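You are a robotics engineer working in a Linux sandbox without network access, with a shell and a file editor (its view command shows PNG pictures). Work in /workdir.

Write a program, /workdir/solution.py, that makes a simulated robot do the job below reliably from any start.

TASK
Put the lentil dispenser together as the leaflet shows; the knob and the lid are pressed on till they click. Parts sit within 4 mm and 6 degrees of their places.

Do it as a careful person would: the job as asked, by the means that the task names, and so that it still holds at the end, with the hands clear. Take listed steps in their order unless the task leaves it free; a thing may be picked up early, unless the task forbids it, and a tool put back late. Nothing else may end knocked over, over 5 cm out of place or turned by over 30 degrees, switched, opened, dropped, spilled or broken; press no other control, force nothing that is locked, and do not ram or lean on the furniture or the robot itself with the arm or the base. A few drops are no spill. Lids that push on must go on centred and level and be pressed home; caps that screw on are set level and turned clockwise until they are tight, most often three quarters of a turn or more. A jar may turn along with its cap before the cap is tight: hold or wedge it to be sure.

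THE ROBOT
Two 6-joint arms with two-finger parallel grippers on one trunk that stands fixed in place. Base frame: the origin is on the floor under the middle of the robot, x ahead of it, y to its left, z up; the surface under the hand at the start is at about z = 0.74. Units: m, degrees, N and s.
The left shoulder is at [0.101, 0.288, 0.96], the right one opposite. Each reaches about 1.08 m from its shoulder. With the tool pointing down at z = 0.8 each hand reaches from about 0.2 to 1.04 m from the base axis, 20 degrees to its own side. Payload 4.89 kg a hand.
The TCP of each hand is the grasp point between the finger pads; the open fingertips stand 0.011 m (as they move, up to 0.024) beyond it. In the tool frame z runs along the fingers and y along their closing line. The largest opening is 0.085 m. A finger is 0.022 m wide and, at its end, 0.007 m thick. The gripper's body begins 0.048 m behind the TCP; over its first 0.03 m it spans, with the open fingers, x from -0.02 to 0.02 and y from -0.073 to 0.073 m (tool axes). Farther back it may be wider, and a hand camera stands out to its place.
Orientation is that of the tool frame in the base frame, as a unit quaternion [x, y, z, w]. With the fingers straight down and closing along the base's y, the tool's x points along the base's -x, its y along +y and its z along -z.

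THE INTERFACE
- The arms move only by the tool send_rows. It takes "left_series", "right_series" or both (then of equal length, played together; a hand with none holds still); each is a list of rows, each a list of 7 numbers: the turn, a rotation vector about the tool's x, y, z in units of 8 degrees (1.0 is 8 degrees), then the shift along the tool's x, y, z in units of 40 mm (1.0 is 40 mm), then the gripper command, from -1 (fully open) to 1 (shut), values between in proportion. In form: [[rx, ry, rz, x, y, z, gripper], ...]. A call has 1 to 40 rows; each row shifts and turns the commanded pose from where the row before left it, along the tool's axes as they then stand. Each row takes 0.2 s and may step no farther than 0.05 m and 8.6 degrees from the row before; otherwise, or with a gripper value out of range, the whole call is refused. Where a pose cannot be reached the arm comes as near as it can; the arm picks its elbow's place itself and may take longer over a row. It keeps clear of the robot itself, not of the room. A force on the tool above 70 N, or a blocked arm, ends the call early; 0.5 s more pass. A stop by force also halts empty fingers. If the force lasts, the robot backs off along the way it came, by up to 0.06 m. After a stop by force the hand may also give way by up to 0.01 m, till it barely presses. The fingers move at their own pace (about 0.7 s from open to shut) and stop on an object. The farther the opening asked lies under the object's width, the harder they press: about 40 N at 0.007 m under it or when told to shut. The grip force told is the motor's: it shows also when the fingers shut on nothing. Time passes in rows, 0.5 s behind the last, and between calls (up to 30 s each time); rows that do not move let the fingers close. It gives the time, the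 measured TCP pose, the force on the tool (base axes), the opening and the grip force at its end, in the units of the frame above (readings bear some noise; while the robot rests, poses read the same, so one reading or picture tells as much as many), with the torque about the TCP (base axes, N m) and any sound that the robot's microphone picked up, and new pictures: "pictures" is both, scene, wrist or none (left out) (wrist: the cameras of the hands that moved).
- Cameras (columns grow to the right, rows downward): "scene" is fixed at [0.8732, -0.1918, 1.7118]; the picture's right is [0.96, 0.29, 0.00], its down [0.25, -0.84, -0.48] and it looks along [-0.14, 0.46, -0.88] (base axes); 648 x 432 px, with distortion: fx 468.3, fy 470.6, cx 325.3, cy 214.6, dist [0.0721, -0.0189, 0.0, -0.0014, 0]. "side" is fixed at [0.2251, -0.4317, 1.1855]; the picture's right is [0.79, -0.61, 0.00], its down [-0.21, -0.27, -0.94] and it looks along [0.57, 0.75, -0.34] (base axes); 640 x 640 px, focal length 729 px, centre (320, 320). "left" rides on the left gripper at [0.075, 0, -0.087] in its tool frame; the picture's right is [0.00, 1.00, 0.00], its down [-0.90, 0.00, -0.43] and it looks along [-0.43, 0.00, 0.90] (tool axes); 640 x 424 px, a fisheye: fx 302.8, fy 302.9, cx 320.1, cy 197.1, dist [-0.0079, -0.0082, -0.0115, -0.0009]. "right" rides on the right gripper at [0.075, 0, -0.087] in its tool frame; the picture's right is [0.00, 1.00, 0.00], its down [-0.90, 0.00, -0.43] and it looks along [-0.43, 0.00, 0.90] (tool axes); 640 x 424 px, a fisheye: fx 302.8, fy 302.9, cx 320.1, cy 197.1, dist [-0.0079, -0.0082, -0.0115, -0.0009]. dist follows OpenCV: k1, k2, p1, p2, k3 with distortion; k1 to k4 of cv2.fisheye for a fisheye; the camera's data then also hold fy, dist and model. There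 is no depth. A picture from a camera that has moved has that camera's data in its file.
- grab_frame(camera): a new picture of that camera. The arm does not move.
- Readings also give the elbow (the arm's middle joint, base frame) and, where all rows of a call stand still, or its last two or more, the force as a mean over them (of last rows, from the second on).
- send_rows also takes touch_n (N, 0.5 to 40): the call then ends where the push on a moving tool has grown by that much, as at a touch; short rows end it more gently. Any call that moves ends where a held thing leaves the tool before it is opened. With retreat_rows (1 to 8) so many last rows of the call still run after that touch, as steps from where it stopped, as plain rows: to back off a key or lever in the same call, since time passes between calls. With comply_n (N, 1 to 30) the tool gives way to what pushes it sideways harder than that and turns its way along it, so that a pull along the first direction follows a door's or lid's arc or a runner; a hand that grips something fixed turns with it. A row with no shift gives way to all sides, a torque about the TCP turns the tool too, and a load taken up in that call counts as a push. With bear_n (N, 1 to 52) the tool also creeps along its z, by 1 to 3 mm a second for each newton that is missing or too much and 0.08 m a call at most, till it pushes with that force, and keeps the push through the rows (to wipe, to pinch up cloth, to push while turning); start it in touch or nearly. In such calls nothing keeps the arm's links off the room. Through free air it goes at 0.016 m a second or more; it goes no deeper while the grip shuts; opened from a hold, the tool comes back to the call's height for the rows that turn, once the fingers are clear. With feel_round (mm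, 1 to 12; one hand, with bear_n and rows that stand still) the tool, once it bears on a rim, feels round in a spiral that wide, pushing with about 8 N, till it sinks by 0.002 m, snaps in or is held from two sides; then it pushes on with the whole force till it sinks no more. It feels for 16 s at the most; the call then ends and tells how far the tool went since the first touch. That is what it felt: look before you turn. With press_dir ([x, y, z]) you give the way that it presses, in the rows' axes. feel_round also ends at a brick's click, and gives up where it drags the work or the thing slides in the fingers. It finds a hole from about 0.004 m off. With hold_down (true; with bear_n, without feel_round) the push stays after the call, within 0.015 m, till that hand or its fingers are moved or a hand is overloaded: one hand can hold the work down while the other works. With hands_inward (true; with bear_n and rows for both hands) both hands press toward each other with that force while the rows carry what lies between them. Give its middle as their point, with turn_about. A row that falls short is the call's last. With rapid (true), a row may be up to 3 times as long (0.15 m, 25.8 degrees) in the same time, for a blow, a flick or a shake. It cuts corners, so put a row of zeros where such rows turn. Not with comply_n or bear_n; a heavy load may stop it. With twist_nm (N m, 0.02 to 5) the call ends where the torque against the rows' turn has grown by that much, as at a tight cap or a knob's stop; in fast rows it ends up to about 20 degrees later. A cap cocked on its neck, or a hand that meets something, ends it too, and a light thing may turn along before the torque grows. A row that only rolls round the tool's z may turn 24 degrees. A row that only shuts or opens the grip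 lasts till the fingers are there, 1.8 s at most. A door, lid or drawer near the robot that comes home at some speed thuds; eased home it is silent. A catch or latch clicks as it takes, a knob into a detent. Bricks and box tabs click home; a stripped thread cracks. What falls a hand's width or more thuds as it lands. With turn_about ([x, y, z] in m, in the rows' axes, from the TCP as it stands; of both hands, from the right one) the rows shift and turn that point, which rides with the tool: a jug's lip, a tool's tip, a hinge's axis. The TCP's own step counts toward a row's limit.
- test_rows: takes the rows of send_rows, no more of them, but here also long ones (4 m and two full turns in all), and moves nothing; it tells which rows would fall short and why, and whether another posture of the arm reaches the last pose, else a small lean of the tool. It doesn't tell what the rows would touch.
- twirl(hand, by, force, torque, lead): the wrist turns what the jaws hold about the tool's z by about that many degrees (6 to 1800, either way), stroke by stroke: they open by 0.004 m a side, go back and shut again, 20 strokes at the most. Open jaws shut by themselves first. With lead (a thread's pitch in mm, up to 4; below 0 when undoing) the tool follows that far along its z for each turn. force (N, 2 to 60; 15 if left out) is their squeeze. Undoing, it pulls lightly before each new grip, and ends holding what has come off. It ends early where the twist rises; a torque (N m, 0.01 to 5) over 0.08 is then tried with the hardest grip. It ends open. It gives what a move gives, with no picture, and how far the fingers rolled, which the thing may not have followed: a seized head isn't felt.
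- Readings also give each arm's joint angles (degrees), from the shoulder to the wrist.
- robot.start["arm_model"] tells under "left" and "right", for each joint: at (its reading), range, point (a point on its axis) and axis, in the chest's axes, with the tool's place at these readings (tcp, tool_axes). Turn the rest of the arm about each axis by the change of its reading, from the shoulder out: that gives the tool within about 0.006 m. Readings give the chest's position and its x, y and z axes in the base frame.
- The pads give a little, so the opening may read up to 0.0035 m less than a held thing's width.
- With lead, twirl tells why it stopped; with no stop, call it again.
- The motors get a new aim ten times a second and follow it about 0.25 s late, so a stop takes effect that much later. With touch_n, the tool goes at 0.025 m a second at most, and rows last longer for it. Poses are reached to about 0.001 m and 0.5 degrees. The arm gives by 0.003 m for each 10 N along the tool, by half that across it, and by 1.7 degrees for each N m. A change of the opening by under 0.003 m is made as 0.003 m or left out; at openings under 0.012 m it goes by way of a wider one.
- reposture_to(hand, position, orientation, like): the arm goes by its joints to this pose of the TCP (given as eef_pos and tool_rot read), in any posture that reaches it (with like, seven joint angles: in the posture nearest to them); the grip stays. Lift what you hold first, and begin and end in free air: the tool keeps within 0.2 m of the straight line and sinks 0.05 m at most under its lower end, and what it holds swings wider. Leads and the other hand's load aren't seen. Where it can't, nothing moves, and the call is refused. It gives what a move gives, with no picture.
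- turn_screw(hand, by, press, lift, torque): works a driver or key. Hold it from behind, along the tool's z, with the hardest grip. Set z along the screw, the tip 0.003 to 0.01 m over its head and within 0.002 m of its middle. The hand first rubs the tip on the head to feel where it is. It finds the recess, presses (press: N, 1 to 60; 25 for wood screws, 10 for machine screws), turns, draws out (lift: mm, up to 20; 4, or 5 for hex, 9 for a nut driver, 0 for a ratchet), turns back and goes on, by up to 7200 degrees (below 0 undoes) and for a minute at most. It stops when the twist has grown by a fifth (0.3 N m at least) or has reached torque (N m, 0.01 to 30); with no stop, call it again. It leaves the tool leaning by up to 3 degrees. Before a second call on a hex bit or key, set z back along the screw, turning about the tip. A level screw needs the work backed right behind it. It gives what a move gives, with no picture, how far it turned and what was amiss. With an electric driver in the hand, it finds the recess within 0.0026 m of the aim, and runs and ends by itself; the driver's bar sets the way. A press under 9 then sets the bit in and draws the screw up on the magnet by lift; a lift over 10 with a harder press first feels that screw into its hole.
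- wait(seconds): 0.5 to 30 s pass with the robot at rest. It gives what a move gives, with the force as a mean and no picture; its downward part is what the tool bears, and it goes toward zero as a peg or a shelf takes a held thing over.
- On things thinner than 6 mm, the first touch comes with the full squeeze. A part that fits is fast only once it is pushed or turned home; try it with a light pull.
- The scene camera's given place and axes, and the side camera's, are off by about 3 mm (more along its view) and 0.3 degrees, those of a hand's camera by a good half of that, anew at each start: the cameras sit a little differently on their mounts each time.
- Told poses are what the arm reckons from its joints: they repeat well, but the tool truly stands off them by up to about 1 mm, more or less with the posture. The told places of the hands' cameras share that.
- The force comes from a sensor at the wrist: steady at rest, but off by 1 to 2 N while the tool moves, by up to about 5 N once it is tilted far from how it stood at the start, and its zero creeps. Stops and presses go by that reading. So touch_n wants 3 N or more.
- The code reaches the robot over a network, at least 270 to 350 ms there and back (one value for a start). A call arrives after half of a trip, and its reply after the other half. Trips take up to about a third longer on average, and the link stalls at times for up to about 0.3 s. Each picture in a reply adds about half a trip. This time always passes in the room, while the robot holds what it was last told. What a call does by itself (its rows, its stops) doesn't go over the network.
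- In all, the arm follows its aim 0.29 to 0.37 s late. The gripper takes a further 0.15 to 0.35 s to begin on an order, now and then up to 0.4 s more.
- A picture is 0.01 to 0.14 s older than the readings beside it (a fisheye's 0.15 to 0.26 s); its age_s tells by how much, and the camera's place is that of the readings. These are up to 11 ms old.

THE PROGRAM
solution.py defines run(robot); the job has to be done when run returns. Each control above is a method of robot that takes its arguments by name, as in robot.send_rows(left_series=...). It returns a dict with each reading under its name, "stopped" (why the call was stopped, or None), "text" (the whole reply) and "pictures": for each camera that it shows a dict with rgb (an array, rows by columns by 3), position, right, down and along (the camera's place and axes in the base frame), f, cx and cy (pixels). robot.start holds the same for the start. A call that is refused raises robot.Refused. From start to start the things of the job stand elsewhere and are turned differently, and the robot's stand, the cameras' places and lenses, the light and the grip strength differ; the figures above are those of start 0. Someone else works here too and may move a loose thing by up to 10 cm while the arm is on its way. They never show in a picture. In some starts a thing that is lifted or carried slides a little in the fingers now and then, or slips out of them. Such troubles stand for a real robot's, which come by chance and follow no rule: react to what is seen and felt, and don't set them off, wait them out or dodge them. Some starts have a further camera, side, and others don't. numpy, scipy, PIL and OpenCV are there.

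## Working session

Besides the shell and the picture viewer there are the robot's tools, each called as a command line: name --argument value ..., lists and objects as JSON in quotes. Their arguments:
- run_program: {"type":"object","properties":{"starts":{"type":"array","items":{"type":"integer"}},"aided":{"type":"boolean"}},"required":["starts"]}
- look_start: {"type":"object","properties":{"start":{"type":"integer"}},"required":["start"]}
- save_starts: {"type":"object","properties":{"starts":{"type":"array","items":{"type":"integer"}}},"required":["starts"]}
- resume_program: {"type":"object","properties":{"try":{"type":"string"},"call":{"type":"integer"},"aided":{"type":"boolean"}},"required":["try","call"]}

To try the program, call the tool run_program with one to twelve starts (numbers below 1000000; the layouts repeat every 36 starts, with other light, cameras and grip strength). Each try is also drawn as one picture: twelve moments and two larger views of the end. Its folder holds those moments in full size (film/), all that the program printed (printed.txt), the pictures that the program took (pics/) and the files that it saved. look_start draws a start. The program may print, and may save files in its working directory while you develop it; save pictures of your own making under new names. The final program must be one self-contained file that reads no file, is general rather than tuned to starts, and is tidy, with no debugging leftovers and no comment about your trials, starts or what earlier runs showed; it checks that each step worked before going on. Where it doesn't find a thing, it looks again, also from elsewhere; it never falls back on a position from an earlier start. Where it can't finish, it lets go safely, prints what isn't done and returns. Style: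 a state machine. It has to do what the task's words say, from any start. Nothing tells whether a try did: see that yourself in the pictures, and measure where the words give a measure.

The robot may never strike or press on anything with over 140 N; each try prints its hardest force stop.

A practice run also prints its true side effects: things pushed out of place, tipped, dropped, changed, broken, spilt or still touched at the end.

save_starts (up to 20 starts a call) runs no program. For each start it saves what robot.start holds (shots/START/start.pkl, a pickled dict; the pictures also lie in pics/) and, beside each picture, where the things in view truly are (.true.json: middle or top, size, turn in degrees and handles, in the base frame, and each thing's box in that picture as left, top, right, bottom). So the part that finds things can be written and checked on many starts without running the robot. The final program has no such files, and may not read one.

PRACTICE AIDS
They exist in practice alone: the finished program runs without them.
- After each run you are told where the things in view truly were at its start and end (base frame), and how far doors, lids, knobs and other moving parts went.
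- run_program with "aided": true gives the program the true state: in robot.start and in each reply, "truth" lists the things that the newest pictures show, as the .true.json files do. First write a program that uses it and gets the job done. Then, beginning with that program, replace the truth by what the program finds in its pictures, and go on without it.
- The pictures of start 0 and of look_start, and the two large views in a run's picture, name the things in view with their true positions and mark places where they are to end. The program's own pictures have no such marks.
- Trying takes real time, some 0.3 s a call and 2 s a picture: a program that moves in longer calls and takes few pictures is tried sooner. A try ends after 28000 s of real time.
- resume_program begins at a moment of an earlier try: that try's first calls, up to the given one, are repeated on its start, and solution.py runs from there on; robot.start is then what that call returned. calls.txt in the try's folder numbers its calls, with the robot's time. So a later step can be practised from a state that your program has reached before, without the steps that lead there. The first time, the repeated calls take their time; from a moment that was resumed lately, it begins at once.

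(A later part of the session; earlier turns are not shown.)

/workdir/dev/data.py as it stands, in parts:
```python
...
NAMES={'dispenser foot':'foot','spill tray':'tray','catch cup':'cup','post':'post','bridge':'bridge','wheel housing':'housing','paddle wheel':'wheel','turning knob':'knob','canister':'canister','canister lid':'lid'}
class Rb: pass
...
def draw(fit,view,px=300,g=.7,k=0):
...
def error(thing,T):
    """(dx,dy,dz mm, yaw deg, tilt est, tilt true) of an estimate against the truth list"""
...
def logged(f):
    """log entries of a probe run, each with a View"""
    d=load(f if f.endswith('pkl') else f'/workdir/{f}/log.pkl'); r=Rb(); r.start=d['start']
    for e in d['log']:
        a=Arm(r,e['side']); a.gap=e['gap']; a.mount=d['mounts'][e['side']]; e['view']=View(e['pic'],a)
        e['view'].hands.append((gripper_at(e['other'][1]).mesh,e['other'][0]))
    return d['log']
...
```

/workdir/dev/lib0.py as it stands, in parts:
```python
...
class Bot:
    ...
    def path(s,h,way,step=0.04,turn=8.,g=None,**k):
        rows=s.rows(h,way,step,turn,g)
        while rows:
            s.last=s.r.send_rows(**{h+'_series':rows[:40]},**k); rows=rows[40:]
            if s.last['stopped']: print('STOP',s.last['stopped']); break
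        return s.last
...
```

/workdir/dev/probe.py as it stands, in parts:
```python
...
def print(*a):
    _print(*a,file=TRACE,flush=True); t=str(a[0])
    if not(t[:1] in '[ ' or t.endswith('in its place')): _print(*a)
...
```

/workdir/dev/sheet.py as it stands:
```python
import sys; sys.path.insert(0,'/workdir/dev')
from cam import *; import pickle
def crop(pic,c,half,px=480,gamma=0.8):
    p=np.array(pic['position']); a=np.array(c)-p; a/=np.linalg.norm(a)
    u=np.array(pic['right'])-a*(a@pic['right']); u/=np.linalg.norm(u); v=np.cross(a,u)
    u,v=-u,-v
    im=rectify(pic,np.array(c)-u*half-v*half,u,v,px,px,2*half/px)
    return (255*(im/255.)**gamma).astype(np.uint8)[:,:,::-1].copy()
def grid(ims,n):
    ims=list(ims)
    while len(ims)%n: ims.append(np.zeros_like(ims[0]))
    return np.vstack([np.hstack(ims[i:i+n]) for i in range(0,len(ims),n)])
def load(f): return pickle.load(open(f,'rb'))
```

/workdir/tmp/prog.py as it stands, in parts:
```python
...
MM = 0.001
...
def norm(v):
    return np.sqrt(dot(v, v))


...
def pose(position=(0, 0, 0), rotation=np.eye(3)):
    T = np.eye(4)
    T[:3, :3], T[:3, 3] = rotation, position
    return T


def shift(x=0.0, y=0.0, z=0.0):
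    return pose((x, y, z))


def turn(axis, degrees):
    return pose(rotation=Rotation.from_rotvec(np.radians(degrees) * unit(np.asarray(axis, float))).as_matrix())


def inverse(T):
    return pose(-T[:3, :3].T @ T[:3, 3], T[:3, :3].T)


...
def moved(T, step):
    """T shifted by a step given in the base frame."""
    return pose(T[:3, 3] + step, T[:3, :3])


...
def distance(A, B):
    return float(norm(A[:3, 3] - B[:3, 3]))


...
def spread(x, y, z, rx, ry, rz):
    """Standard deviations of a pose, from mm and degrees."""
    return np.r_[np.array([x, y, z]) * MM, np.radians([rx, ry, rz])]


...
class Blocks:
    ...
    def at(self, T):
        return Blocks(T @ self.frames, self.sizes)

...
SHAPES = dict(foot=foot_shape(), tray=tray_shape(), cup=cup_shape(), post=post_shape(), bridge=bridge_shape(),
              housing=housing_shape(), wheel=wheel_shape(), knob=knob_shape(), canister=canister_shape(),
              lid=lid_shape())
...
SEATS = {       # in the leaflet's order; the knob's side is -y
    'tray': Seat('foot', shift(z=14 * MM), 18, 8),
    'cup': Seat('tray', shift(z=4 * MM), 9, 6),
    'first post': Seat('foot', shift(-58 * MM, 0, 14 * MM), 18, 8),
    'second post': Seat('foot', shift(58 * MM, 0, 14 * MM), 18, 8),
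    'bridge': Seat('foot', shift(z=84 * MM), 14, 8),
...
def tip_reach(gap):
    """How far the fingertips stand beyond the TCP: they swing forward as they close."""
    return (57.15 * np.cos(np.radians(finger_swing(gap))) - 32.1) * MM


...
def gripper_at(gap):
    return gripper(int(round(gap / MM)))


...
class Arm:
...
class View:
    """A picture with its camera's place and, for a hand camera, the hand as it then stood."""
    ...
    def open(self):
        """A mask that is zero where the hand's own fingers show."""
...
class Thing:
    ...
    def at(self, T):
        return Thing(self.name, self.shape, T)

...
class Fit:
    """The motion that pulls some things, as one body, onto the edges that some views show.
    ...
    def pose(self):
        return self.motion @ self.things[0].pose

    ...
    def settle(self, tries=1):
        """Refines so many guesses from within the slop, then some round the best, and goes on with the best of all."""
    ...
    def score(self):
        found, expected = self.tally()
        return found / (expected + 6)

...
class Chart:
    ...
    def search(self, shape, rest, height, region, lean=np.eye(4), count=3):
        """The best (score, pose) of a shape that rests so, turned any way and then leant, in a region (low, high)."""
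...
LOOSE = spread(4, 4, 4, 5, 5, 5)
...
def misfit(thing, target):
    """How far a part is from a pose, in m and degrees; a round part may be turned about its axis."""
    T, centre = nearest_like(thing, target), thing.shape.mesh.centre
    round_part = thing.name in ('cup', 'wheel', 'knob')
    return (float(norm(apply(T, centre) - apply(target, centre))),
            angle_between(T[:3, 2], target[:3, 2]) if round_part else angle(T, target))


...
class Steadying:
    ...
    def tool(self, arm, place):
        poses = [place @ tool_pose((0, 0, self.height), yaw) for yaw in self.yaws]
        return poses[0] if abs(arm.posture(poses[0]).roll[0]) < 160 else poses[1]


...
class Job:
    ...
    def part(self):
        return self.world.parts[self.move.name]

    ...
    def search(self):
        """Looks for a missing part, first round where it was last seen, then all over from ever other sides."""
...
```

```bash
cd /workdir; nproc; free -g | head -2; for f in runs/0[12][0-9]_*/trace.txt runs/03*/trace.txt; do grep -H " aim " $f | python3 -c "
import sys,re
for l in sys.stdin:
    m=re.search(r'slip\[(.*?)\]',l)
    if not m: continue
    w=list(map(float,m[1].split()))
    if max(abs(w[0]),abs(w[2]))>3 or abs(w[4])>4:
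        e=re.search(r'(\w+\[.*?\] y\S+ t\d+)',l)
        print(l.split('/')[1],l.split(':')[1].split()[0],e and e[1],w)
"; done | tail -70
```

```text
2
               total        used        free      shared  buff/cache   available
Mem:               3           0           3           0           0           3
026_start0 [224 knob[ 4.3 -2.7  0.6] y-94 t91 [-1.7, 0.1, 3.9, -0.0, 1.8, 0.1]
026_start15 [180 brid[0.3 0.6 0.3] y167 t0 [0.8, -0.1, 5.4, -0.2, 2.3, -0.2]
026_start17 [107 firs[-6.2  2.8  6. ] y-108 t7 [-2.0, -0.3, -5.9, -0.0, 7.2, -0.4]
026_start17 [123 firs[-8.2  3.5 13.4] y-109 t8 [-0.3, -0.2, -8.0, -0.3, 1.3, 0.2]
026_start17 [138 firs[-0.8  1.2  0. ] y-90 t0 [0.0, 0.1, -3.5, 0.1, -14.9, 0.1]
026_start17 [384 knob[2. 2. 2.] y165 t87 [6.1, -0.0, -12.7, -0.0, 0.8, -0.0]
026_start26 [169 lid[ 1.4 -0.2 -2.7] y45 t1 [-2.6, -0.3, 9.7, 0.7, -1.9, 0.3]
028_start15 [199 hous[-0.6 -1.2 -0.1] y-113 t90 [1.3, 0.1, 3.4, 0.0, -0.1, -0.2]
028_start15 [255 hous[0.4 0.1 0.1] y167 t1 [-0.7, 0.0, 7.0, 0.1, 0.8, 0.0]
028_start17 [235 knob[-1.3 -0.2 -6.9] y135 t90 [-3.0, 0.0, 4.7, -0.0, 1.0, -0.0]
028_start26 [289 knob[ 1.3  1.6 -0. ] y127 t84 [0.8, 0.0, 1.3, 0.0, -5.6, 0.1]
029_start100 [280 cani[-1.8 -1.   2.3] y-145 t1 [-0.3, -0.1, 4.6, 0.2, 0.5, 0.1]
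029_start76 [76 tray[ 0.4  0.8 -1.5] y6 t2 [-4.9, 0.1, 0.9, -0.1, 0.4, -1.8]
029_start80 [278 knob[ 3.3  3.6 -2.5] y-76 t1 [-5.2, 0.0, 5.2, -0.0, 0.2, 0.1]
029_start92 [219 knob[ 3.1 -2.2 -6. ] y-1 t0 [-4.9, 0.0, 5.6, -0.0, -0.2, 0.1]
029_start93 [283 cani[-0.7  0.3  1.5] y130 t12 [0.6, 0.1, 14.9, -0.2, 1.0, 0.2]
030_start111 [42 tray[ 0.4 -0.7 -0.5] y100 t0 [-0.7, 0.0, 5.4, 0.1, 0.3, 0.1]
030_start115 [213 hous[-1.3 -0.1 -0. ] y100 t1 [-1.0, -0.1, 3.3, 0.1, 0.5, 0.3]
030_start118 [329 knob[ 3.8  3.3 -0.8] y-26 t90 [-1.0, 0.0, 5.7, -0.0, -0.0, -0.0]
030_start118 [379 knob[4.2 3.4 0.1] y-22 t85 [5.4, -0.1, -12.5, 0.0, -0.0, -0.1]
030_start118 [560 knob[-0.9 -1.2 -7.9] y-46 t91 [-5.5, -0.0, 6.9, 0.0, 0.0, -0.0]
031_start45 [111 cup[-0.6  2.8  1.3] y59 t1 [4.5, 0.0, -16.1, 0.5, -1.4, -0.1]
031_start58 [203 brid[-0.8 -0.4  0.8] y176 t1 [-1.2, -0.1, 6.6, 0.0, 1.0, 0.5]
031_start59 [289 cani[ 0.3 -0.9  0.8] y30 t11 [-1.6, 0.0, 6.7, -0.1, 4.6, 0.2]
032_start67 [155 brid[-0.  -1.1  0.2] y176 t0 [0.1, -0.1, 3.1, 0.0, 0.4, 0.1]
032_start68 [270 cani[-3.8 -4.2 -3.8] y146 t22 [-0.2, 0.0, 11.4, -0.1, -15.4, 0.2]
```

```bash
cd /workdir; sed -n 140,350p src/f_plan.py; cat dev/t_plan.py; cat dev/ed.py
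```

```text
        options = []
        for rank, opening in enumerate(grasp.openings):
            way = [tool @ shift(z=-back) for back in (0, 0.015, 0.04, BACK_OFF)]
            if all(clearance(self.arm, T, opening, self.obstacles) > 1.2 * MM for T in way):
                room = min(clearance(self.arm, T, opening, self.upstanding) for T in way)
                options.append((0.4 * rank + 3 * max(0.0, 1 - room / (8 * MM)), opening))
                if room > 8 * MM:
                    break
        return min(options, default=None)


@dataclass
class Move:
    """Taking a part from one place to another."""
    arm: Arm
    name: str
    grasp: Grasp
    pick: Hold
    put: Hold
    goal: np.ndarray
    cost: float
    final: bool = False         # whether the goal is the part's place in the dispenser


def transfer(start, end, final=False):
    """The best move between two stations of one arm, or None."""
    bounds = start.costs.min(1) + end.costs.min(1) + [grasp.cost for grasp in start.grasps]
    best = None
    for index in np.argsort(bounds):
        if bounds[index] >= (best.cost - 0.5 if best else np.inf):
            break
        pick = start.hold(index)
        put = pick and end.hold(index)
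        if put:
            cost = start.grasps[index].cost + pick.cost + put.cost
            if best is None or cost < best.cost:
                best = Move(start.arm, start.thing.name, start.grasps[index], pick, put, end.thing.pose, cost, final)
    return best


def cheapest(moves):
    return min(filter(None, moves), key=lambda move: move.cost, default=None)


def viewpoint(arm, target, reach, yaw, obstacles):
    """A clear tool pose, turned about so, from which the camera sees the target from that far; or None."""
    options = product((0, 20, -20, 40, -40, 60, -60, 90, -90), (0, 12, 24, 36, 48))
    for more, lean in sorted(options, key=lambda option: abs(option[0]) + 1.2 * option[1]):
        T = tool_pose((0, 0, 0), yaw + more, lean)
        T = moved(T, target - apply(T @ CAMERA @ turn(X, 8), Z * reach))
        if arm.posture(T).slack[0] > 5 * MM and clearance(arm, T, OPEN, obstacles) > 0.02:
            return T
    return None


@dataclass
class Steadying:
    """How the left hand holds a seated part from above: the TCP's height on it, the yaws that it may have, the gaps."""
    name: str
    height: float
    yaws: tuple
    width: float
    opening: float

    def tool(self, arm, place):
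        poses = [place @ tool_pose((0, 0, self.height), yaw) for yaw in self.yaws]
        return poses[0] if abs(arm.posture(poses[0]).roll[0]) < 160 else poses[1]


BY_HOUSING = Steadying('housing', 43 * MM, (-90, 90), 56 * MM, OPEN)
BY_HANDLE = Steadying('lid', 13 * MM + tip_reach(24 * MM), (0, 180), 24 * MM, 54 * MM)
# In the housing's frame: the shut right hand, with its fingertips' upper edge on the middle of the knob's face.
TIPS_ON_KNOB = tool_pose((0, -50.5 * MM, 39 * MM), 90, 60) @ shift(9 * MM, 0, 0.5 * MM - tip_reach(0))


def hand_blocks(tool, gap):
    return gripper_at(gap).blocks.at(tool)


class Planner:
    def __init__(self, world, left, right):
        self.world, self.left, self.right = world, left, right

    def seat_station(self, thing, carrier, obstacles):
        """The station at a part's seat on a carrier in this pose."""
        seat = SEATS[thing.name]
        entry = -carrier[:3, :3] @ seat.way * (seat.travel * MM + HOVER)
        seated = thing.at(carrier @ seat.place)
        if thing.name == 'knob':
            obstacles += hand_blocks(BY_HOUSING.tool(self.left, carrier), BY_HOUSING.width).grown(4 * MM)
            return Station(self.right, seated, obstacles, entry, best_lean=60)
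        return Station(self.left, seated, obstacles, entry, closing=carrier[:3, 1] if thing.name == 'lid' else None)

    def next_move(self, thing):
        """The move that brings a part nearer to its place; where other parts are in the way, one of theirs."""
        plan = self.foot_move if thing.name == 'foot' else self.part_move
        move = plan(thing)
        loose = [other for other in self.world.known([thing]) if not other.seated]
        for other in sorted(loose, key=lambda other: norm(other.centre - thing.centre))[:4] if move is None else ():
            where, other.pose = other.pose, None
            freed = plan(thing)
            other.pose = where
            if freed:
                kept_free = drum(110, 0, 20).at(pose(thing.centre)) + drum(110, 0, 20).at(pose(freed.goal[:3, 3]))
                move = self.to_spot(other, other.shape.ups[0], self.world.obstacles([other]), kept_free)
            if move:
                break
        return move

    def part_move(self, thing):
        """The move to a part's seat, or else to a free spot from where the way is easier."""
        obstacles = self.world.obstacles([thing])
        seat = self.seat_station(thing, self.world.parts[SEATS[thing.name].carrier].pose, obstacles)
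        direct = transfer(Station(seat.arm, thing, obstacles, best_lean=seat.best_lean / 2), seat, final=True)
        if direct and direct.cost < 4:
            return direct
        move = self.to_spot(thing, thing.shape.ups[0], obstacles, onward=seat)
        if direct and not (move and move.cost < direct.cost):
            return direct
        if move or is_upright(thing):
            return move
        sides = product((seat, None), sorted(thing.shape.ups[1:], key=lambda up: -up[2]))
        return next(filter(None, (self.to_spot(thing, up, obstacles, onward=onward) for onward, up in sides)), None)

    def to_spot(self, thing, up, obstacles, kept_free=Blocks([], []), onward=None):
        """The best move to a free spot, to lie with that side up; its cost is mostly that of going onward."""
        starts, moves = [Station(arm, thing, obstacles) for arm in (self.left, self.right)], []
        for spot in self.free_spots(thing, up, obstacles + kept_free):
            ends = {start.arm: Station(start.arm, spot, obstacles) for start in starts}
            move = cheapest(transfer(start, ends[start.arm]) for start in starts)
            if move and onward:
                second = transfer(ends[onward.arm], onward)
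                move.cost = 0.3 * move.cost + 1 + second.cost if second else np.inf
            if move and move.cost < np.inf:
                moves.append(move)
            if len(moves) >= 6:
                break
        return cheapest(moves)

    def free_spots(self, thing, up, obstacles):
        """A part laid, turned various ways, on the roomiest spots of the board that both arms reach well."""
        board, rest = self.world.board.pose, thing.shape.resting(up)
        radius = norm(apply(rest, thing.shape.mesh.corners)[:, :2]).max()
        xs, ys = (np.arange(radius + 0.02 - half, half - radius - 0.02, 0.01) for half in BOARD_SIZE / 2)
        points = apply(board, np.array(list(product(xs, ys, [0.01]))))
        room = obstacles.gaps(points, slice(2, None)).min(0) - radius
        far = np.maximum(*(norm((points - arm.base)[:, :2]) for arm in (self.left, self.right)))
        merit = np.where(room > 0.01, np.minimum(room, 0.09) - 0.3 * np.maximum(far - 0.85, 0), -np.inf)
        turns = rest @ thing.shape.turns @ inverse(rest)
        for _ in range(6):
            point = points[merit.argmax()]
            if merit.max() == -np.inf:
                return
            merit[norm(points - point) < 0.06] = -np.inf
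            for yaw in range(0, 360 // sum(turns[:, 2, 2] > 0.999), 45):
                yield thing.at(shift(*point[:2], BOARD_Z) @ turn(Z, yaw) @ rest)

    def foot_move(self, foot):
        """The move to the nearest pose of the foot in which the hands can do all steps; if it stays, without grasp."""
        obstacles = self.world.obstacles([foot])
        start = Station(self.left, foot, obstacles)
        steps = 0.02 * np.arange(-8, 9)
        options = sorted(product(steps, steps, range(-90, 90, 10)),
                         key=lambda option: np.hypot(option[0], option[1]) / 0.05 + abs(option[2]) / 30)

        def moves():
            for x, y, yaw in options:
                place = self.facing(moved(foot.pose @ turn(Z, yaw), (x, y, 0)))
                if self.within_reach(place) and x == y == yaw == 0:
                    yield Move(self.left, foot.name, None, None, None, place, 0.0, True)
                elif self.within_reach(place) and self.fits(foot.at(place), obstacles):
                    yield transfer(start, Station(self.left, foot.at(place), obstacles), final=True)

        tried = []
        for move in islice(filter(None, moves()), 25):
            tried.append((self.hardship(move.goal), move))
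            if tried[-1][0] == 0:
                break
        return min(tried, key=lambda trial: trial[0], default=(0, None))[1]

    def facing(self, foot):
        """The foot's pose, told so that the knob's side is the one toward the right arm."""
        return foot if foot[:3, 1] @ (foot[:3, 3] - self.right.base) > 0 else foot @ turn(Z, 180)

    def within_reach(self, place):
        knob = place @ tool_pose((0, -0.03, 0.131), 90, 60)
        lids = [place @ shift(z=0.286), place @ leaning(0, 5) @ shift(z=0.216)]
        return (self.right.posture(knob).slack[0] > 0.018
                and self.left.posture([BY_HANDLE.tool(self.left, lid) for lid in lids]).slack.min() > 0.01)

    def fits(self, foot, obstacles):
        points = apply(foot.pose, foot.shape.points)
        return self.world.overhang(points).max() < -5 * MM and obstacles.gaps(points, slice(2, None)).min() > 10 * MM

    def hardship(self, place):
        """How awkward it is, with the foot there, to take the parts near it and to put all parts in; 0 if easy."""
        parts = {name: thing.at(thing.pose) for name, thing in self.world.parts.items()}
        parts['foot'].pose, total = place, 0.0
        for name, seat in SEATS.items():
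            thing, carrier = parts[name], parts[seat.carrier].pose
            others = [other.blocks for other in parts.values() if other is not thing and other.pose is not None]
            obstacles = sum(others, self.world.furniture())
            station = self.seat_station(thing, carrier, obstacles)
            total += 3 * station.hardship()
            if thing.pose is not None and distance(thing.pose, place) < 0.2:
                total += min(Station(arm, thing, obstacles).hardship() for arm in {station.arm, self.left})
            thing.pose = carrier @ seat.place
        return total
import sys; sys.path[:0]=['/workdir/dev','/workdir']
from data import *
from tools_dump import truth
def world(s):
    T=truth(s); p=[t for t in T if t['name']=='post'][0]['centre']; W=World(shift(p[0]+.075,p[1]-.135,BOARD_Z)); W.leaflet_doubt=.005
    posts=['first post','second post']
    for t in T:
        n=NAMES.get(t['name'])
        if not n: continue
        th=W.parts[posts.pop(0) if n=='post' else n]; P=true_pose(t); c=np.array(t['centre'])
        if P is None:
            o=W.overhang(c); out=np.eye(3)[o.argmax()]*np.sign(c-W.board.pose[:3,3])
            R=turn(Z,t['yaw'])
            if n=='bridge':
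                e=max((R[:3,0],-R[:3,0]),key=lambda e:W.overhang(c+.058*e).max()); R=turn(np.cross(Z,e),8)@R
            elif t['tilt']>=90: R=R@turn(Y,t['tilt'])
            else: R=turn(np.cross(Z,out),t['tilt'])@R
            P=pose(c)@R@pose(-th.shape.mesh.centre)
        th.pose=P
    if s in (0,4): W.leaflet.pose=W.leaflet.pose@shift(y=-.005)
    n=[t for t in T if 'napk' in t['name']]
    if n: W.cloths=block(120,200,0,50,40).at(shift(n[0]['centre'][0]-.005,n[0]['centre'][1]+.015,TABLE_Z)@turn(Z,60))
    r=Rb(); r.start=load(f'/workdir/shots/{s}/start.pkl')
    return W,Arm(r,'left'),Arm(r,'right')
def lean(h): return round(angle_between(h.tool[:3,2],-Z))
if __name__=='__main__':
  for s in map(int,sys.argv[1:]):
    W,L,R=world(s); P=Planner(W,L,R); t0=time.time(); foot=W.parts['foot']
    out=f'{s}'
    for n,th in W.parts.items():
        for k in range(5):
            t0=time.time(); m=P.next_move(th); t0=time.time()-t0
            if m is None: out+=f' {n}:NONE'; th.pose=th.pose if n=='foot' else W.seat(th); break
            if m.name=='foot': out+=f' foot d{distance(m.goal,foot.pose)*1e3:.0f} a{misfit(foot,m.goal)[1]:.0f} {t0:.0f}s'
            elif not m.final or lean(m.pick)>(35 if n=='knob' else 20) or m.cost>4.5 or t0>5: out+=f' | {m.name[:4]}{"" if m.final else ">"}{m.arm.side[0]} {lean(m.pick)}/{lean(m.put)} c{m.cost:.0f}'+(f' {t0:.0f}s' if t0>3 else '')
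            W.parts[m.name].pose=m.goal
            if m.final: break
        th.seated=True
    print(out,flush=True)
def sub(f,a,b):
    f=f if '/' in f else [p for p in __import__('glob').glob('/workdir/src/*.py') if p.split('/')[-1].startswith(f)][0]
    s=open(f).read(); assert s.count(a)==1,(f,a[:60],s.count(a)); open(f,'w').write(s.replace(a,b))
def cut(f,a,b,new):
    """replace from the start of a up to the start of b (None: end of file)"""
    f=f if '/' in f else [p for p in __import__('glob').glob('/workdir/src/*.py') if p.split('/')[-1].startswith(f)][0]
    s=open(f).read(); assert s.count(a)==1,(f,a[:60],s.count(a)); i=s.index(a); j=s.index(b,i+1) if b else len(s); open(f,'w').write(s[:i]+new+s[j:])
```

```bash
cd /workdir; cat > tmp/can_ds.py <<'E'
import sys; sys.path[:0]=['/workdir/dev']
from data import *
out=[]
for f in sorted(glob.glob('runs/02[89]_*/log.pkl')+glob.glob('runs/03*/log.pkl')):
    d=load(f); run=f.split('/')[1]
    L=d['log']
    for i,e in enumerate(L):
        if e['name'] in('canister','lid') and e['state'] in('aim','check_seat','grasp') and not(e['name']=='lid' and e['state']=='grasp') or e['state']=='inspect':
            e=dict(e,run=run,mount=d['mounts'][e['side']]); out.append(e)
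    start={k:v for k,v in d['start'].items() if k!='pictures'}
pickle.dump((start,out),open('tmp/can_ds.pkl','wb')); print(len(out))
E
python3 tmp/can_ds.py; cat > tmp/can.py <<'E'
import sys; sys.path[:0]=['/workdir/dev']
from data import *
np.set_printoptions(suppress=True,precision=1,linewidth=200)
start,DS=pickle.load(open('/workdir/tmp/can_ds.pkl','rb')); r=Rb(); r.start=start
def view(e):
    a=Arm(r,e['side']); a.gap=e['gap']; a.mount=e['mount']; v=View(e['pic'],a); v.hands.append((gripper_at(e['other'][1]).mesh,e['other'][0])); return v
def things(e,key='after'):
    P=dict(e['poses']); P.update({k:p for k,p in e.get(key,{}).items() if p is not None})
    return {k:Thing(k,SHAPES[k.split()[-1]],p) for k,p in P.items() if p is not None}
def tr(e,n): 
    c=[t for t in e['truth'] if NAMES.get(t['name'])==n]; return c[0] if c else None
E
cat > tmp/t69.py <<'E'
from can import *
ims=[]
sel=[e for e in DS if e['name']=='canister' and 'after' in e and e['state']=='check_seat'][::7][:6]+[e for e in DS if e['name']=='canister' and 'after' in e and e['state']=='aim'][::7][:6]
for e in sel:
    v=view(e); T=things(e); f=Fit([T['canister']],LOOSE,[v],[t for k,t in T.items() if k!='canister'])
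    ims.append(draw(f,v,400,.8))
cv2.imwrite('/workdir/tmp/v.png',np.vstack([np.hstack(ims[i:i+3]) for i in range(0,12,3)]))
E
cd tmp; python3 t69.py
```

```text
268Traceback (most recent call last):
  File "/workdir/tmp/t69.py", line 7, in <module>
    cv2.imwrite('/workdir/tmp/v.png',np.vstack([np.hstack(ims[i:i+3]) for i in range(0,12,3)]))
                                                ~~~~~~~~~^^^^^^^^^^^^
    return _nx.concatenate(arrs, 1, dtype=dtype, casting=casting)
           ~~~~~~~~~~~~~~~^^^^^^^^^^^^^^^^^^^^^^^^^^^^^^^^^^^^^^^
ValueError: need at least one array to concatenate
```

View /workdir/tmp/v.png

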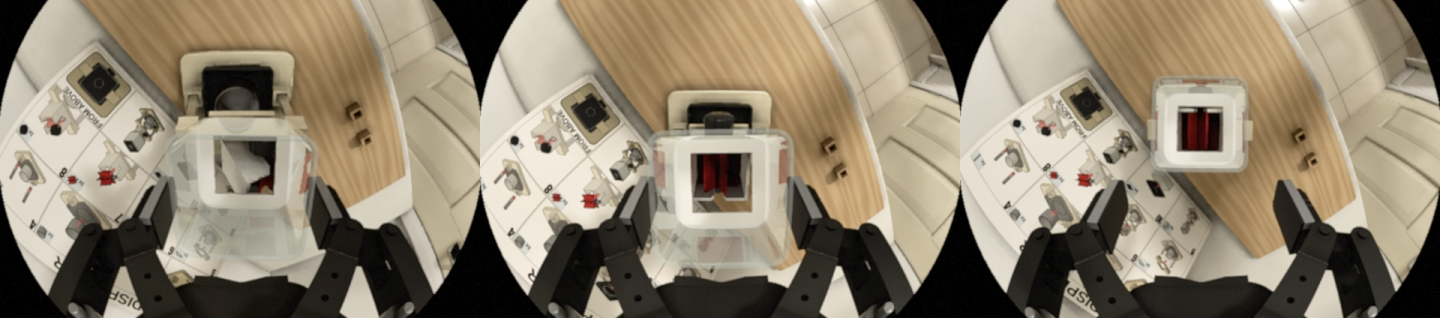

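```bash
cd /workdir/tmp; sed -i 's/\[::7\]/[::4]/g' t69.py; python3 t69.py
```

```text
Traceback (most recent call last):
  File "/workdir/tmp/t69.py", line 7, in <module>
    cv2.imwrite('/workdir/tmp/v.png',np.vstack([np.hstack(ims[i:i+3]) for i in range(0,12,3)]))
                                                ~~~~~~~~~^^^^^^^^^^^^
ValueError: need at least one array to concatenate
```

View /workdir/tmp/v.png

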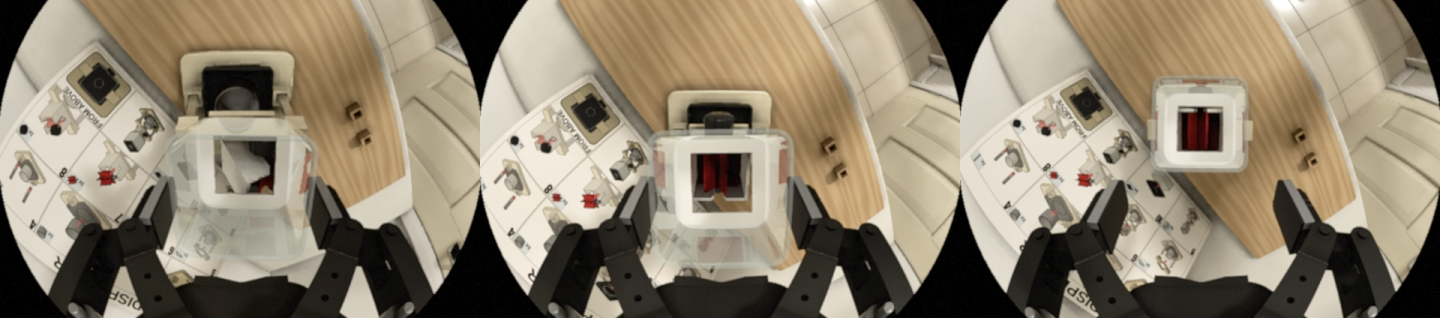

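```bash
cd /workdir/tmp; cat t69.py; python3 -c "
from can import *
print(Counter((e['name'],e['state'],'after' in e) for e in DS)); print(Counter(e['run'][:3] for e in DS))"; ls ../runs | wc -l; ls ../runs/*/log.pkl | wc -l; df -h /workdir | tail -1
```

```text
from can import *
ims=[]
sel=[e for e in DS if e['name']=='canister' and 'after' in e and e['state']=='check_seat'][::4][:6]+[e for e in DS if e['name']=='canister' and 'after' in e and e['state']=='aim'][::4][:6]
for e in sel:
    v=view(e); T=things(e); f=Fit([T['canister']],LOOSE,[v],[t for k,t in T.items() if k!='canister'])
    ims.append(draw(f,v,400,.8))
cv2.imwrite('/workdir/tmp/v.png',np.vstack([np.hstack(ims[i:i+3]) for i in range(0,12,3)]))
Counter({('canister', 'aim', True): 48, ('lid', 'inspect', False): 46, ('lid', 'inspect', True): 46, ('canister', 'grasp', True): 42, ('lid', 'aim', True): 39, ('canister', 'aim', False): 18, ('lid', 'aim', False): 17, ('canister', 'check_seat', True): 10, ('canister', 'inspect', False): 1, ('canister', 'inspect', True): 1})
Counter({'032': 74, '030': 66, '029': 54, '031': 54, '028': 20})
80
49
/dev/vda        252G  6.4G   75G   8% /
```

```bash
cd /workdir; sed -i "s/in('aim','check_seat','grasp')/in('aim','check','check_seat','grasp')/" tmp/can_ds.py; python3 tmp/can_ds.py; cd tmp; sed -i "s/e\['state'\]=='check_seat'/e['state'][:5]=='check'/; s/\[::4\]/[::6]/g" t69.py; python3 t69.py && echo done
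```

```text
297
done
```

View /workdir/tmp/v.png

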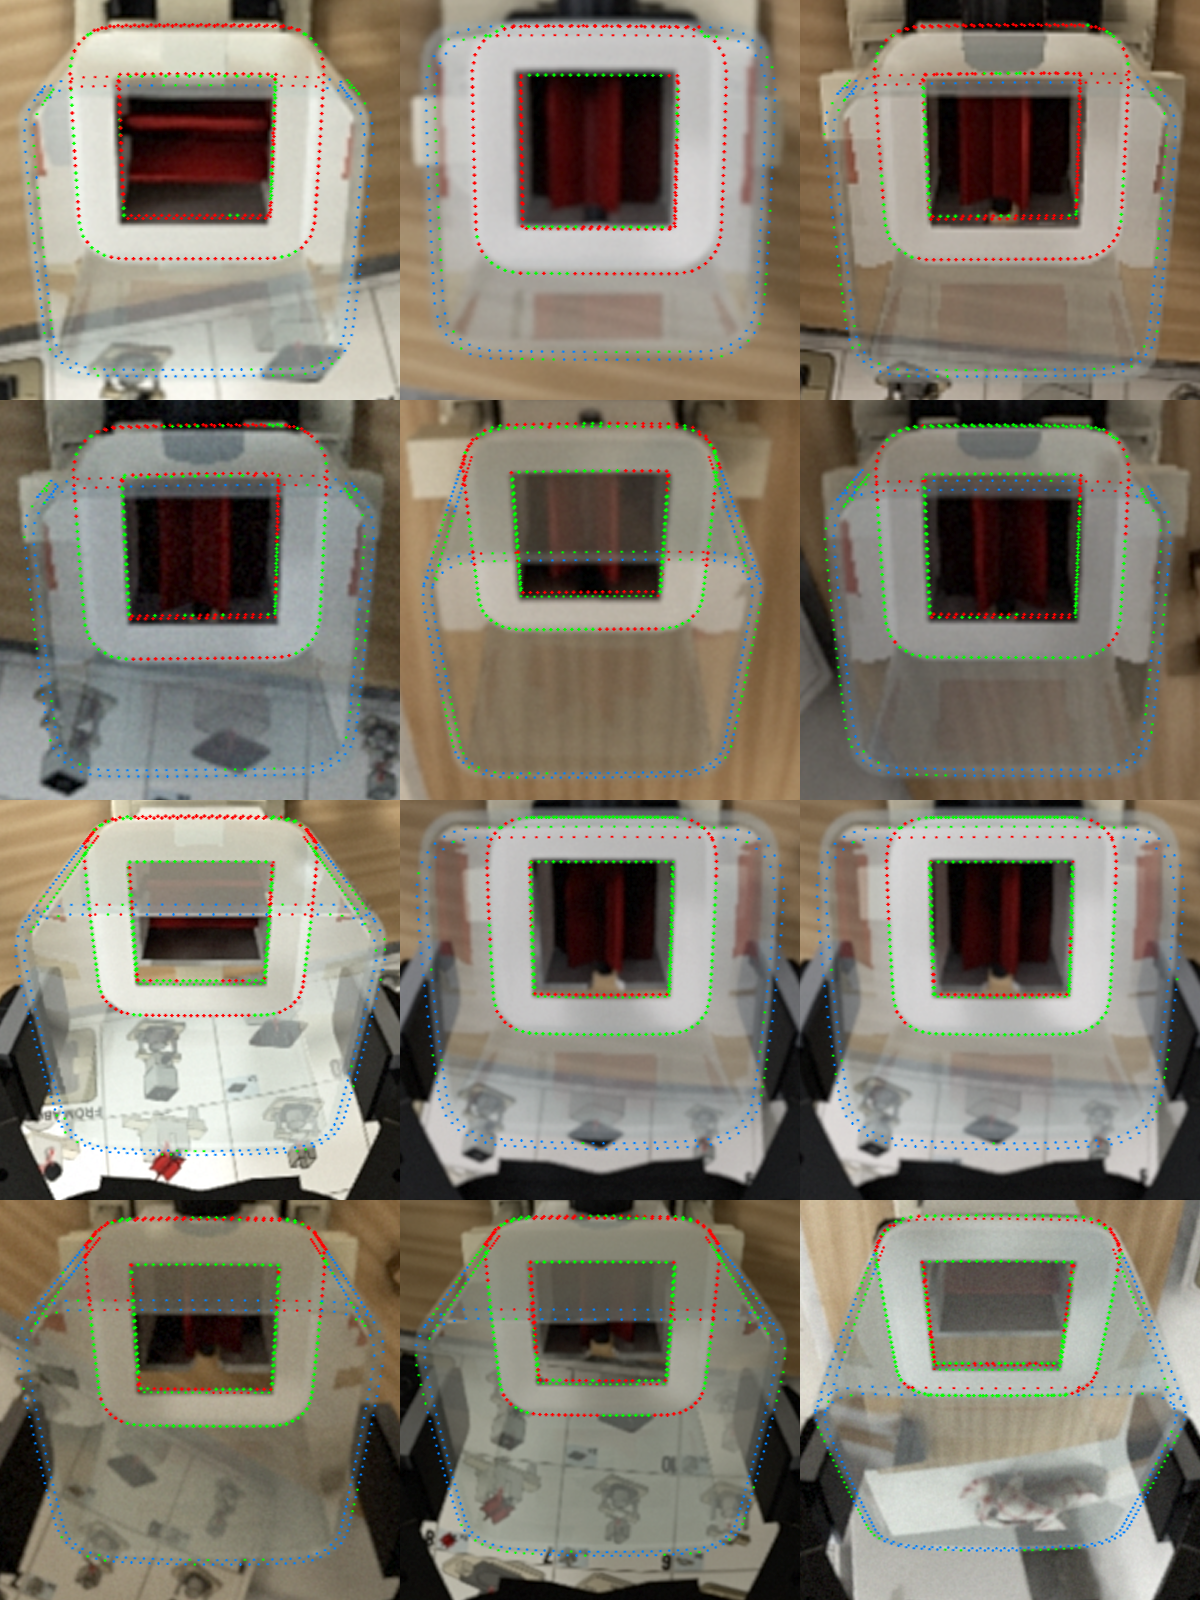

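```bash
cd /workdir/tmp; cat > t70.py <<'E'
from can import *
import time
for e in DS:
    if e['run']=='032_start68' and e['n'] in(265,270):
        v=view(e); t=tr(e,'canister'); tool=v.tool
        g=[x for x in DS if x['run']==e['run'] and x['n']==265][0]['in_hand']
        pads=tool@shift(z=tip_reach(e['gap'])-8*MM); part=Thing('canister',SHAPES['canister'],tool@g)
        for slop,tries in((spread(3,.3,8,.5,7.5,1.5),60),(spread(4,.3,10,.5,15,1.5),60)):
          for dz in (0,10):
            t0=time.time(); f=Fit([part.at(moved(part.pose,-dz*MM*Z))],slop,[v],frame=pads).settle(tries)
            print(e['n'],dz,round(f.score(),2),error(part.at(f.pose),e['truth']),np.r_[f.twist[:3]*1e3,np.degrees(f.twist[3:])],round(time.time()-t0,1))
        res=[]
        for dz,dr in product((0,6,12,18),(-24,-16,-8,0,8,16,24)):
            T=pads@turn(Y,dr)@inverse(pads)@moved(part.pose,-dz*MM*Z)
            f=Fit([part.at(T)],spread(2,.3,3,.5,4,1),[v],frame=pads).settle(6); res.append((round(f.score(),2),dz,dr,error(part.at(f.pose),e['truth'])))
        for x in sorted(res,key=lambda x:-x[0])[:8]: print('  ',x)
    if e['run']=='032_start68' and e['n'] in(282,296):
        v=view(e); T=things(e); c=T['canister']; oth=[t for k,t in T.items() if k!='canister']
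        for slop,tries in((LOOSE,24),(LOOSE,60),(spread(6,6,2,7,7,3),60)):
            f=Fit([c],slop,[v],oth).settle(tries); print(e['n'],round(f.score(),2),error(c.at(f.pose),e['truth']),misfit(c.at(f.pose),c.pose))
E
python3 t70.py
```

```text
265 0 0.43 [ 0.4 -0.9 -1.8 -1.3 24.6 22. ] [ -0.5   0.1  11.   -0.1 -14.5   0.4] 1.0
265 10 0.44 [ 0.5 -0.7 -2.2 -1.3 24.6 22. ] [  0.1   0.1   1.5  -0.2 -14.5   0.4] 1.0
265 0 0.41 [-0.2 -1.8 -4.9 -1.3 30.  22. ] [  3.2   0.1  14.6  -0.2 -20.    0.3] 1.0
265 10 0.51 [ 3.1  4.3 -9.7 -1.  22.  22. ] [ -5.5   0.3   9.6  -1.  -11.9   0.2] 1.0
   (np.float64(0.52), 18, -8, array([ 2. ,  3. , -8.7, -0.6, 24.2, 22. ]))
   (np.float64(0.46), 18, -16, array([ 1. ,  1.6, -9. , -0.1, 29. , 22. ]))
   (np.float64(0.44), 6, -8, array([ 0.8, -0.9,  1.2, -1.2, 21.1, 22. ]))
   (np.float64(0.43), 12, -16, array([ 0.5, -0.7, -2.2, -1.2, 24.8, 22. ]))
   (np.float64(0.43), 12, -8, array([ 0.7, -0.5, -1.1, -1.3, 23. , 22. ]))
   (np.float64(0.4), 18, 0, array([ 0.3,  0.5, -9.9, -0.7, 18.3, 22. ]))
   (np.float64(0.38), 0, 0, array([-1.7, -3.4,  9. , -1.3, 15.9, 22. ]))
   (np.float64(0.36), 18, -24, array([ 6.8,  9.2, -5.6, -0.5, 38.4, 22. ]))
270 0 0.46 [-4.1 -4.2  0.1 -0.5  8.7 22. ] [ -2.5   0.1   7.   -0.3 -12.7  -0.9] 1.0
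270 10 0.48 [-1.9 -0.8  1.7 -0.4 14.5 22. ] [ -0.5   0.1  -3.4  -0.4 -18.5  -0.9] 1.0
270 0 0.68 [-2.  -1.  -1.  -0.3 25.2 22. ] [ -0.5   0.2  10.3  -0.4 -29.3  -1. ] 1.0
270 10 0.82 [-0.5  1.2  0.7 -0.3 20.4 22. ] [  0.    0.1  -1.2  -0.4 -24.5  -1. ] 1.0
   (np.float64(0.83), 6, -24, array([-0.6,  1.1,  1. , -0.3, 20.4, 22. ]))
   (np.float64(0.82), 6, -16, array([-0.6,  1. ,  1.1, -0.3, 20.3, 22. ]))
   (np.float64(0.82), 12, -24, array([-0.5,  1.3,  0.5, -0.4, 20.5, 22. ]))
   (np.float64(0.81), 0, -24, array([-0.7,  0.8,  1.7, -0.3, 20.3, 22. ]))
   (np.float64(0.8), 12, -16, array([-0.2,  1.7,  1.7, -0.4, 18.7, 22. ]))
   (np.float64(0.75), 0, -16, array([-0.5,  1.2,  3.1, -0.4, 18.5, 22. ]))
   (np.float64(0.66), 18, -24, array([ 3.2,  5. , -6.2, -1.1, 21.5, 22. ]))
   (np.float64(0.5), 18, -16, array([ 0.3,  1. , -7.1, -1.4, 14.2, 22. ]))
282 0.85 [ 1.3  2.2 -0.6  0.5 17.  20. ] (0.009254548031535925, 6.706097081303383)
282 0.85 [ 2.   1.6 -0.5  0.9 17.1 20. ] (0.009325685345175447, 7.042663093562401)
282 0.84 [-0.4  3.  -0.7 -0.4 17.7 20. ] (0.009714879006946647, 7.762449519967102)
296 0.67 [ 1.7  5.3 -0.3 -0.6 10.5 19. ] (0.006175081231120786, 2.1217073567718834)
296 0.67 [ 1.7  5.3 -0.3 -0.6 10.5 19. ] (0.006175081231120786, 2.1217073567718834)
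296 0.67 [-1.9  2.6 -0.1  0.  19.  19. ] (0.010490786273472691, 8.756165205693675)
```

```bash
cd /workdir; for f in runs/029_*/trace.txt runs/03*/trace.txt; do grep -A4 " aim .*lid\[.*cani" $f | grep press | head -2 | cut -c1-150 | sed "s|^|$(dirname $f | cut -c6-) |"; done | head -50
cat > tmp/chk_ds.py <<'E'
import sys; sys.path[:0]=['/workdir/dev']
from data import *
np.set_printoptions(suppress=True,precision=1,linewidth=200)
for f in sorted(glob.glob('runs/029_*/log.pkl')+glob.glob('runs/03*/log.pkl')):
    run=f.split('/')[1]; L=logged(f); out=[]
    for i,e in enumerate(L):
        n=e['name']
        if e['state'][:5]=='check' and 'after' in e and n in SEATS and e['side']=='left' and e['after'][n] is not None and e['after'][SEATS[n].carrier] is not None:
            T={k:Thing(k,SHAPES[k.split()[-1]],p) for k,p in e['after'].items() if p is not None}
            seat=T[SEATS[n].carrier].pose@SEATS[n].place
            if distance(seat,T[n].pose)>.02: continue
            oth=[t for k,t in T.items() if k!=n]; c=T[n].at(seat)
            a=Fit([c],spread(1.5,1.5,1,1,1,2),[e['view']],oth).settle(8); b=Fit([c],LOOSE,[e['view']],oth).settle(24)
            m=misfit(c.at(b.pose),seat); er=error(c,e['truth'])
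            print(run,e['n'],n.replace(' ','_'),f'{a.score():.2f} {b.score():.2f} {m[0]*1e3:.1f} {m[1]:.1f}',f'{norm(er[:3]):.1f}' if er is not None else -1,flush=True)
E
python3 tmp/chk_ds.py > tmp/chk.txt; wc -l tmp/chk.txt; awk '$5-$4>0.06 && ($6>3.2||$7>5)' tmp/chk.txt
```

```text
029_start100      press -0.3:4/1 -0.5:8/1 -0.7:12/1 -0.9:17/1 -1.1:22/1 -1.9:24/1! -2.0:28/1! -1.5:3/1! lat [ 0.3 -0.1 -1.5]
029_start76      press -1.7:4/0 -1.9:8/1 -2.1:14/0 -2.3:17/0 -3.4:21/1! -3.4:23/0! -3.0:3/0! lat [ 0.9  0.1 -3. ]
029_start80      press -0.7:3/2 -1.0:9/2 -1.2:13/2 -1.8:18/1 -2.6:21/1! -2.6:24/2! -2.1:2/1! lat [-1.2 -1.4 -2.1]
029_start92      press -1.5:3/1 -1.7:9/2 -1.9:13/2 -2.0:18/1 -2.2:22/1 -3.1:25/1! -3.2:29/1! -2.6:2/1! lat [ 0.9 -0.3 -2.6]
029_start93      press -1.6:4/1 -1.8:10/0 -2.0:14/0 -2.2:19/0 -3.1:23/0! -3.2:25/0! -2.8:4/0! lat [-0.1 -0.9 -2.8]
030_start107      press -0.7:3/1 -0.8:7/0 -1.0:12/0 -1.5:16/0 -2.4:19/1! -2.4:21/1! -2.0:4/0! lat [ 0.5 -0.7 -2. ]
030_start110      press -1.2:3/1 -1.4:9/1 -1.6:12/1 -1.8:18/1 -2.7:22/1! -2.8:24/1! -2.3:4/1! lat [ 0.1  1.  -2.3]
030_start111      press -1.3:3/0 -1.5:9/1 -1.6:13/1 -1.8:19/1 -1.9:23/1 -3.0:27/1! -3.1:28/0! -2.6:3/0! lat [ 1.2  0.2 -2.6]
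030_start113      press -0.0:3/0 -0.2:7/1 -0.5:13/0 -0.9:16/0 -1.6:21/1! -1.8:22/1! -1.1:3/0! lat [ 0.9  1.8 -1.1]
030_start114      press -0.7:3/2 -0.8:7/1 -1.1:12/1 -1.2:15/2 -1.4:20/1 -1.6:23/1 -2.6:28/1! -2.6:29/0! -1.8:1/1! lat [-1.1  0.2 -1.8]
030_start115      press -0.8:5/0 -0.9:8/0 -1.1:14/1 -1.2:18/0 -1.0:24/1 -2.5:26/1! -2.6:29/0! -2.0:4/0! lat [ 0.4 -1.1 -1.9]
030_start118      press -0.1:4/1 -0.2:7/1 -0.2:12/2 -0.5:17/1 -0.6:22/1 -1.7:26/1! -1.7:28/1! -1.2:4/1! lat [ 0.7 -0.4 -1.2]
030_start119      press -0.1:3/0 -0.3:7/0 -0.5:12/0 -1.5:15/1! -1.6:17/1! -1.2:1/0! lat [ 0.7 -0.3 -1.2]
031_start110      press -1.2:3/1 -1.4:9/0 -1.5:12/1 -1.7:17/0 -2.7:22/1! -2.7:24/1! -2.3:4/1! lat [ 0.5  0.  -2.3]
031_start45      press -0.2:3/0 -0.4:9/0 -0.6:14/0 -0.7:18/0 -1.9:22/1! -1.9:24/0! -1.4:2/1! lat [ 0.5 -1.3 -1.4]
031_start49      press 0.4:2/1 0.2:8/0 0.0:12/0 -1.0:16/1! -1.1:17/1! -0.8:4/0! lat [ 1.   0.5 -0.8]
031_start50      press -0.6:2/0 -0.8:8/0 -0.9:12/0 -1.1:17/1 -2.3:20/1! -2.3:23/1! -1.6:3/0! lat [ 1.9  0.5 -1.6]
031_start52      press -1.5:1/1 -1.5:8/2 -1.5:1/0 lat [ 0.6  0.3 -1.5]
031_start52      press -0.5:3/0 -0.7:8/0 -0.8:12/1 -2.2:16/0! -2.2:18/0! -1.7:3/0! lat [ 0.9 -0.6 -1.7]
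031_start54      press -1.2:3/1 -1.6:8/1 -1.5:12/1 -1.6:17/1 -1.8:21/1 -3.0:25/1! -3.0:27/1! -2.4:1/1! lat [ 0.4 -1.  -2.4]
031_start55      press -0.1:3/1 -0.2:6/1 -0.4:12/0 -0.6:17/0 -0.8:23/0 -1.8:25/0! -1.8:29/1! -1.1:2/0! lat [-1.1 -0.2 -1.1]
031_start58      press -1.9:4/0 -2.1:9/0 -3.3:13/0! -3.4:15/0! -3.1:3/1! lat [ 1.1  1.8 -3.1]
031_start59      press -1.7:3/1 -1.9:8/1 -2.1:12/0 -2.2:17/1 -3.0:19/0! -3.3:23/0! -2.9:3/1! lat [ 1.2  0.5 -2.9]
032_start101      press -0.7:3/0 -0.9:8/1 -1.1:12/0 -2.3:17/1! -2.4:19/1! -2.0:2/0! lat [ 0.5 -1.  -2. ]
032_start61      press -0.4:2/1 -0.6:8/1 -0.8:11/1 -2.1:15/1! -2.1:17/1! -1.8:1/1! lat [ 1.9  0.8 -1.8]
032_start63      press -1.5:4/1 -1.7:10/1 -1.9:14/1 -2.1:19/1 -3.0:22/2! -3.0:25/2! -2.5:2/1! lat [-0.5 -1.2 -2.5]
032_start66      press -1.0:3/0 -1.3:9/0 -1.4:12/0 -2.3:17/1! -2.3:20/0! -2.0:4/0! lat [ 1.   0.1 -2. ]
032_start67      press -0.8:4/1 -1.0:9/1 -1.1:13/1 -1.2:19/1 -2.1:22/1! -2.1:25/1! -1.7:4/0! lat [ 1.  -0.1 -1.7]
032_start68      press 11.7:5/1 11.3:9/1 10.9:9/1 10.8:9/1 10.7:8/1 10.4:10/2 10.4:11/2 10.7:4/0 lat [ 1.5  0.8 10.7]
032_start68      press 10.3:5/0 10.1:7/0 9.8:11/0 9.8:11/0 9.7:11/1 9.7:11/0 9.7:11/1 10.3:2/1 lat [ 0.6 -0.4 10.3]
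032_start69      press -1.3:3/1 -1.4:6/1 -1.5:12/1 -1.8:17/1 -2.7:21/0! -2.8:23/1! -2.3:2/1! lat [ 1.5 -0.7 -2.3]
032_start70      press -0.9:5/0 -1.0:8/1 -1.2:14/1 -1.3:18/1 -2.3:22/1! -2.3:24/1! -1.9:2/1! lat [ 0.  -0.3 -1.9]
032_start84      press -1.3:3/0 -1.5:9/0 -1.7:13/0 -2.9:17/0! -3.0:19/0! -2.6:2/1! lat [-0.8 -0.2 -2.6]
032_start96      press -1.1:6/1 -0.9:10/1 -1.2:15/1 -1.3:19/1 -2.4:24/2! -2.5:25/1! -2.0:2/1! lat [ 0.5 -1.3 -2. ]
296 tmp/chk.txt
029_start100 288 canister 0.46 0.65 5.6 4.5 11.2
029_start76 142 cup 0.55 0.72 5.4 2.6 2.3
029_start80 117 cup 0.54 0.77 4.3 0.4 1.2
029_start92 98 cup 0.57 0.74 4.3 2.4 0.9
029_start93 101 cup 0.65 0.78 4.5 1.4 2.0
030_start107 90 cup 0.78 0.89 3.4 1.0 0.5
030_start110 78 tray 0.69 0.83 9.2 0.8 1.5
030_start114 321 knob 0.44 0.54 0.8 6.0 1.1
030_start115 63 tray 0.66 0.81 8.3 0.5 1.2
030_start119 87 cup 0.70 0.78 4.5 2.2 0.5
031_start110 84 tray 0.74 0.84 8.5 3.0 1.4
031_start110 107 cup 0.56 0.73 5.4 0.6 4.6
031_start110 405 knob 0.29 0.51 2.8 5.3 2.8
031_start45 278 knob 0.46 0.53 1.6 6.0 2.5
031_start49 98 cup 0.84 0.92 3.5 0.8 0.8
031_start52 64 cup 0.68 0.76 4.5 3.2 2.4
031_start58 126 cup 0.57 0.78 4.8 3.6 2.4
031_start58 254 wheel 0.52 0.63 8.1 0.8 1.6
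031_start59 73 cup 0.56 0.68 4.0 1.3 1.6
032_start101 204 wheel 0.47 0.56 5.6 1.1 1.5
032_start61 89 cup 0.64 0.78 4.7 1.5 1.1
032_start63 89 tray 0.63 0.82 8.6 0.6 1.6
032_start63 113 cup 0.60 0.72 4.4 2.8 0.9
032_start63 304 knob 0.30 0.52 3.9 1.9 2.5
032_start66 94 cup 0.67 0.82 4.1 1.0 1.2
032_start67 86 cup 0.72 0.92 4.2 0.5 1.5
032_start68 79 cup 0.59 0.74 4.6 1.3 2.2
032_start68 282 canister 0.45 0.85 9.3 6.7 11.8
032_start70 101 cup 0.72 0.81 5.1 3.4 1.2
032_start70 315 canister 0.45 0.82 10.2 5.2 10.2
```

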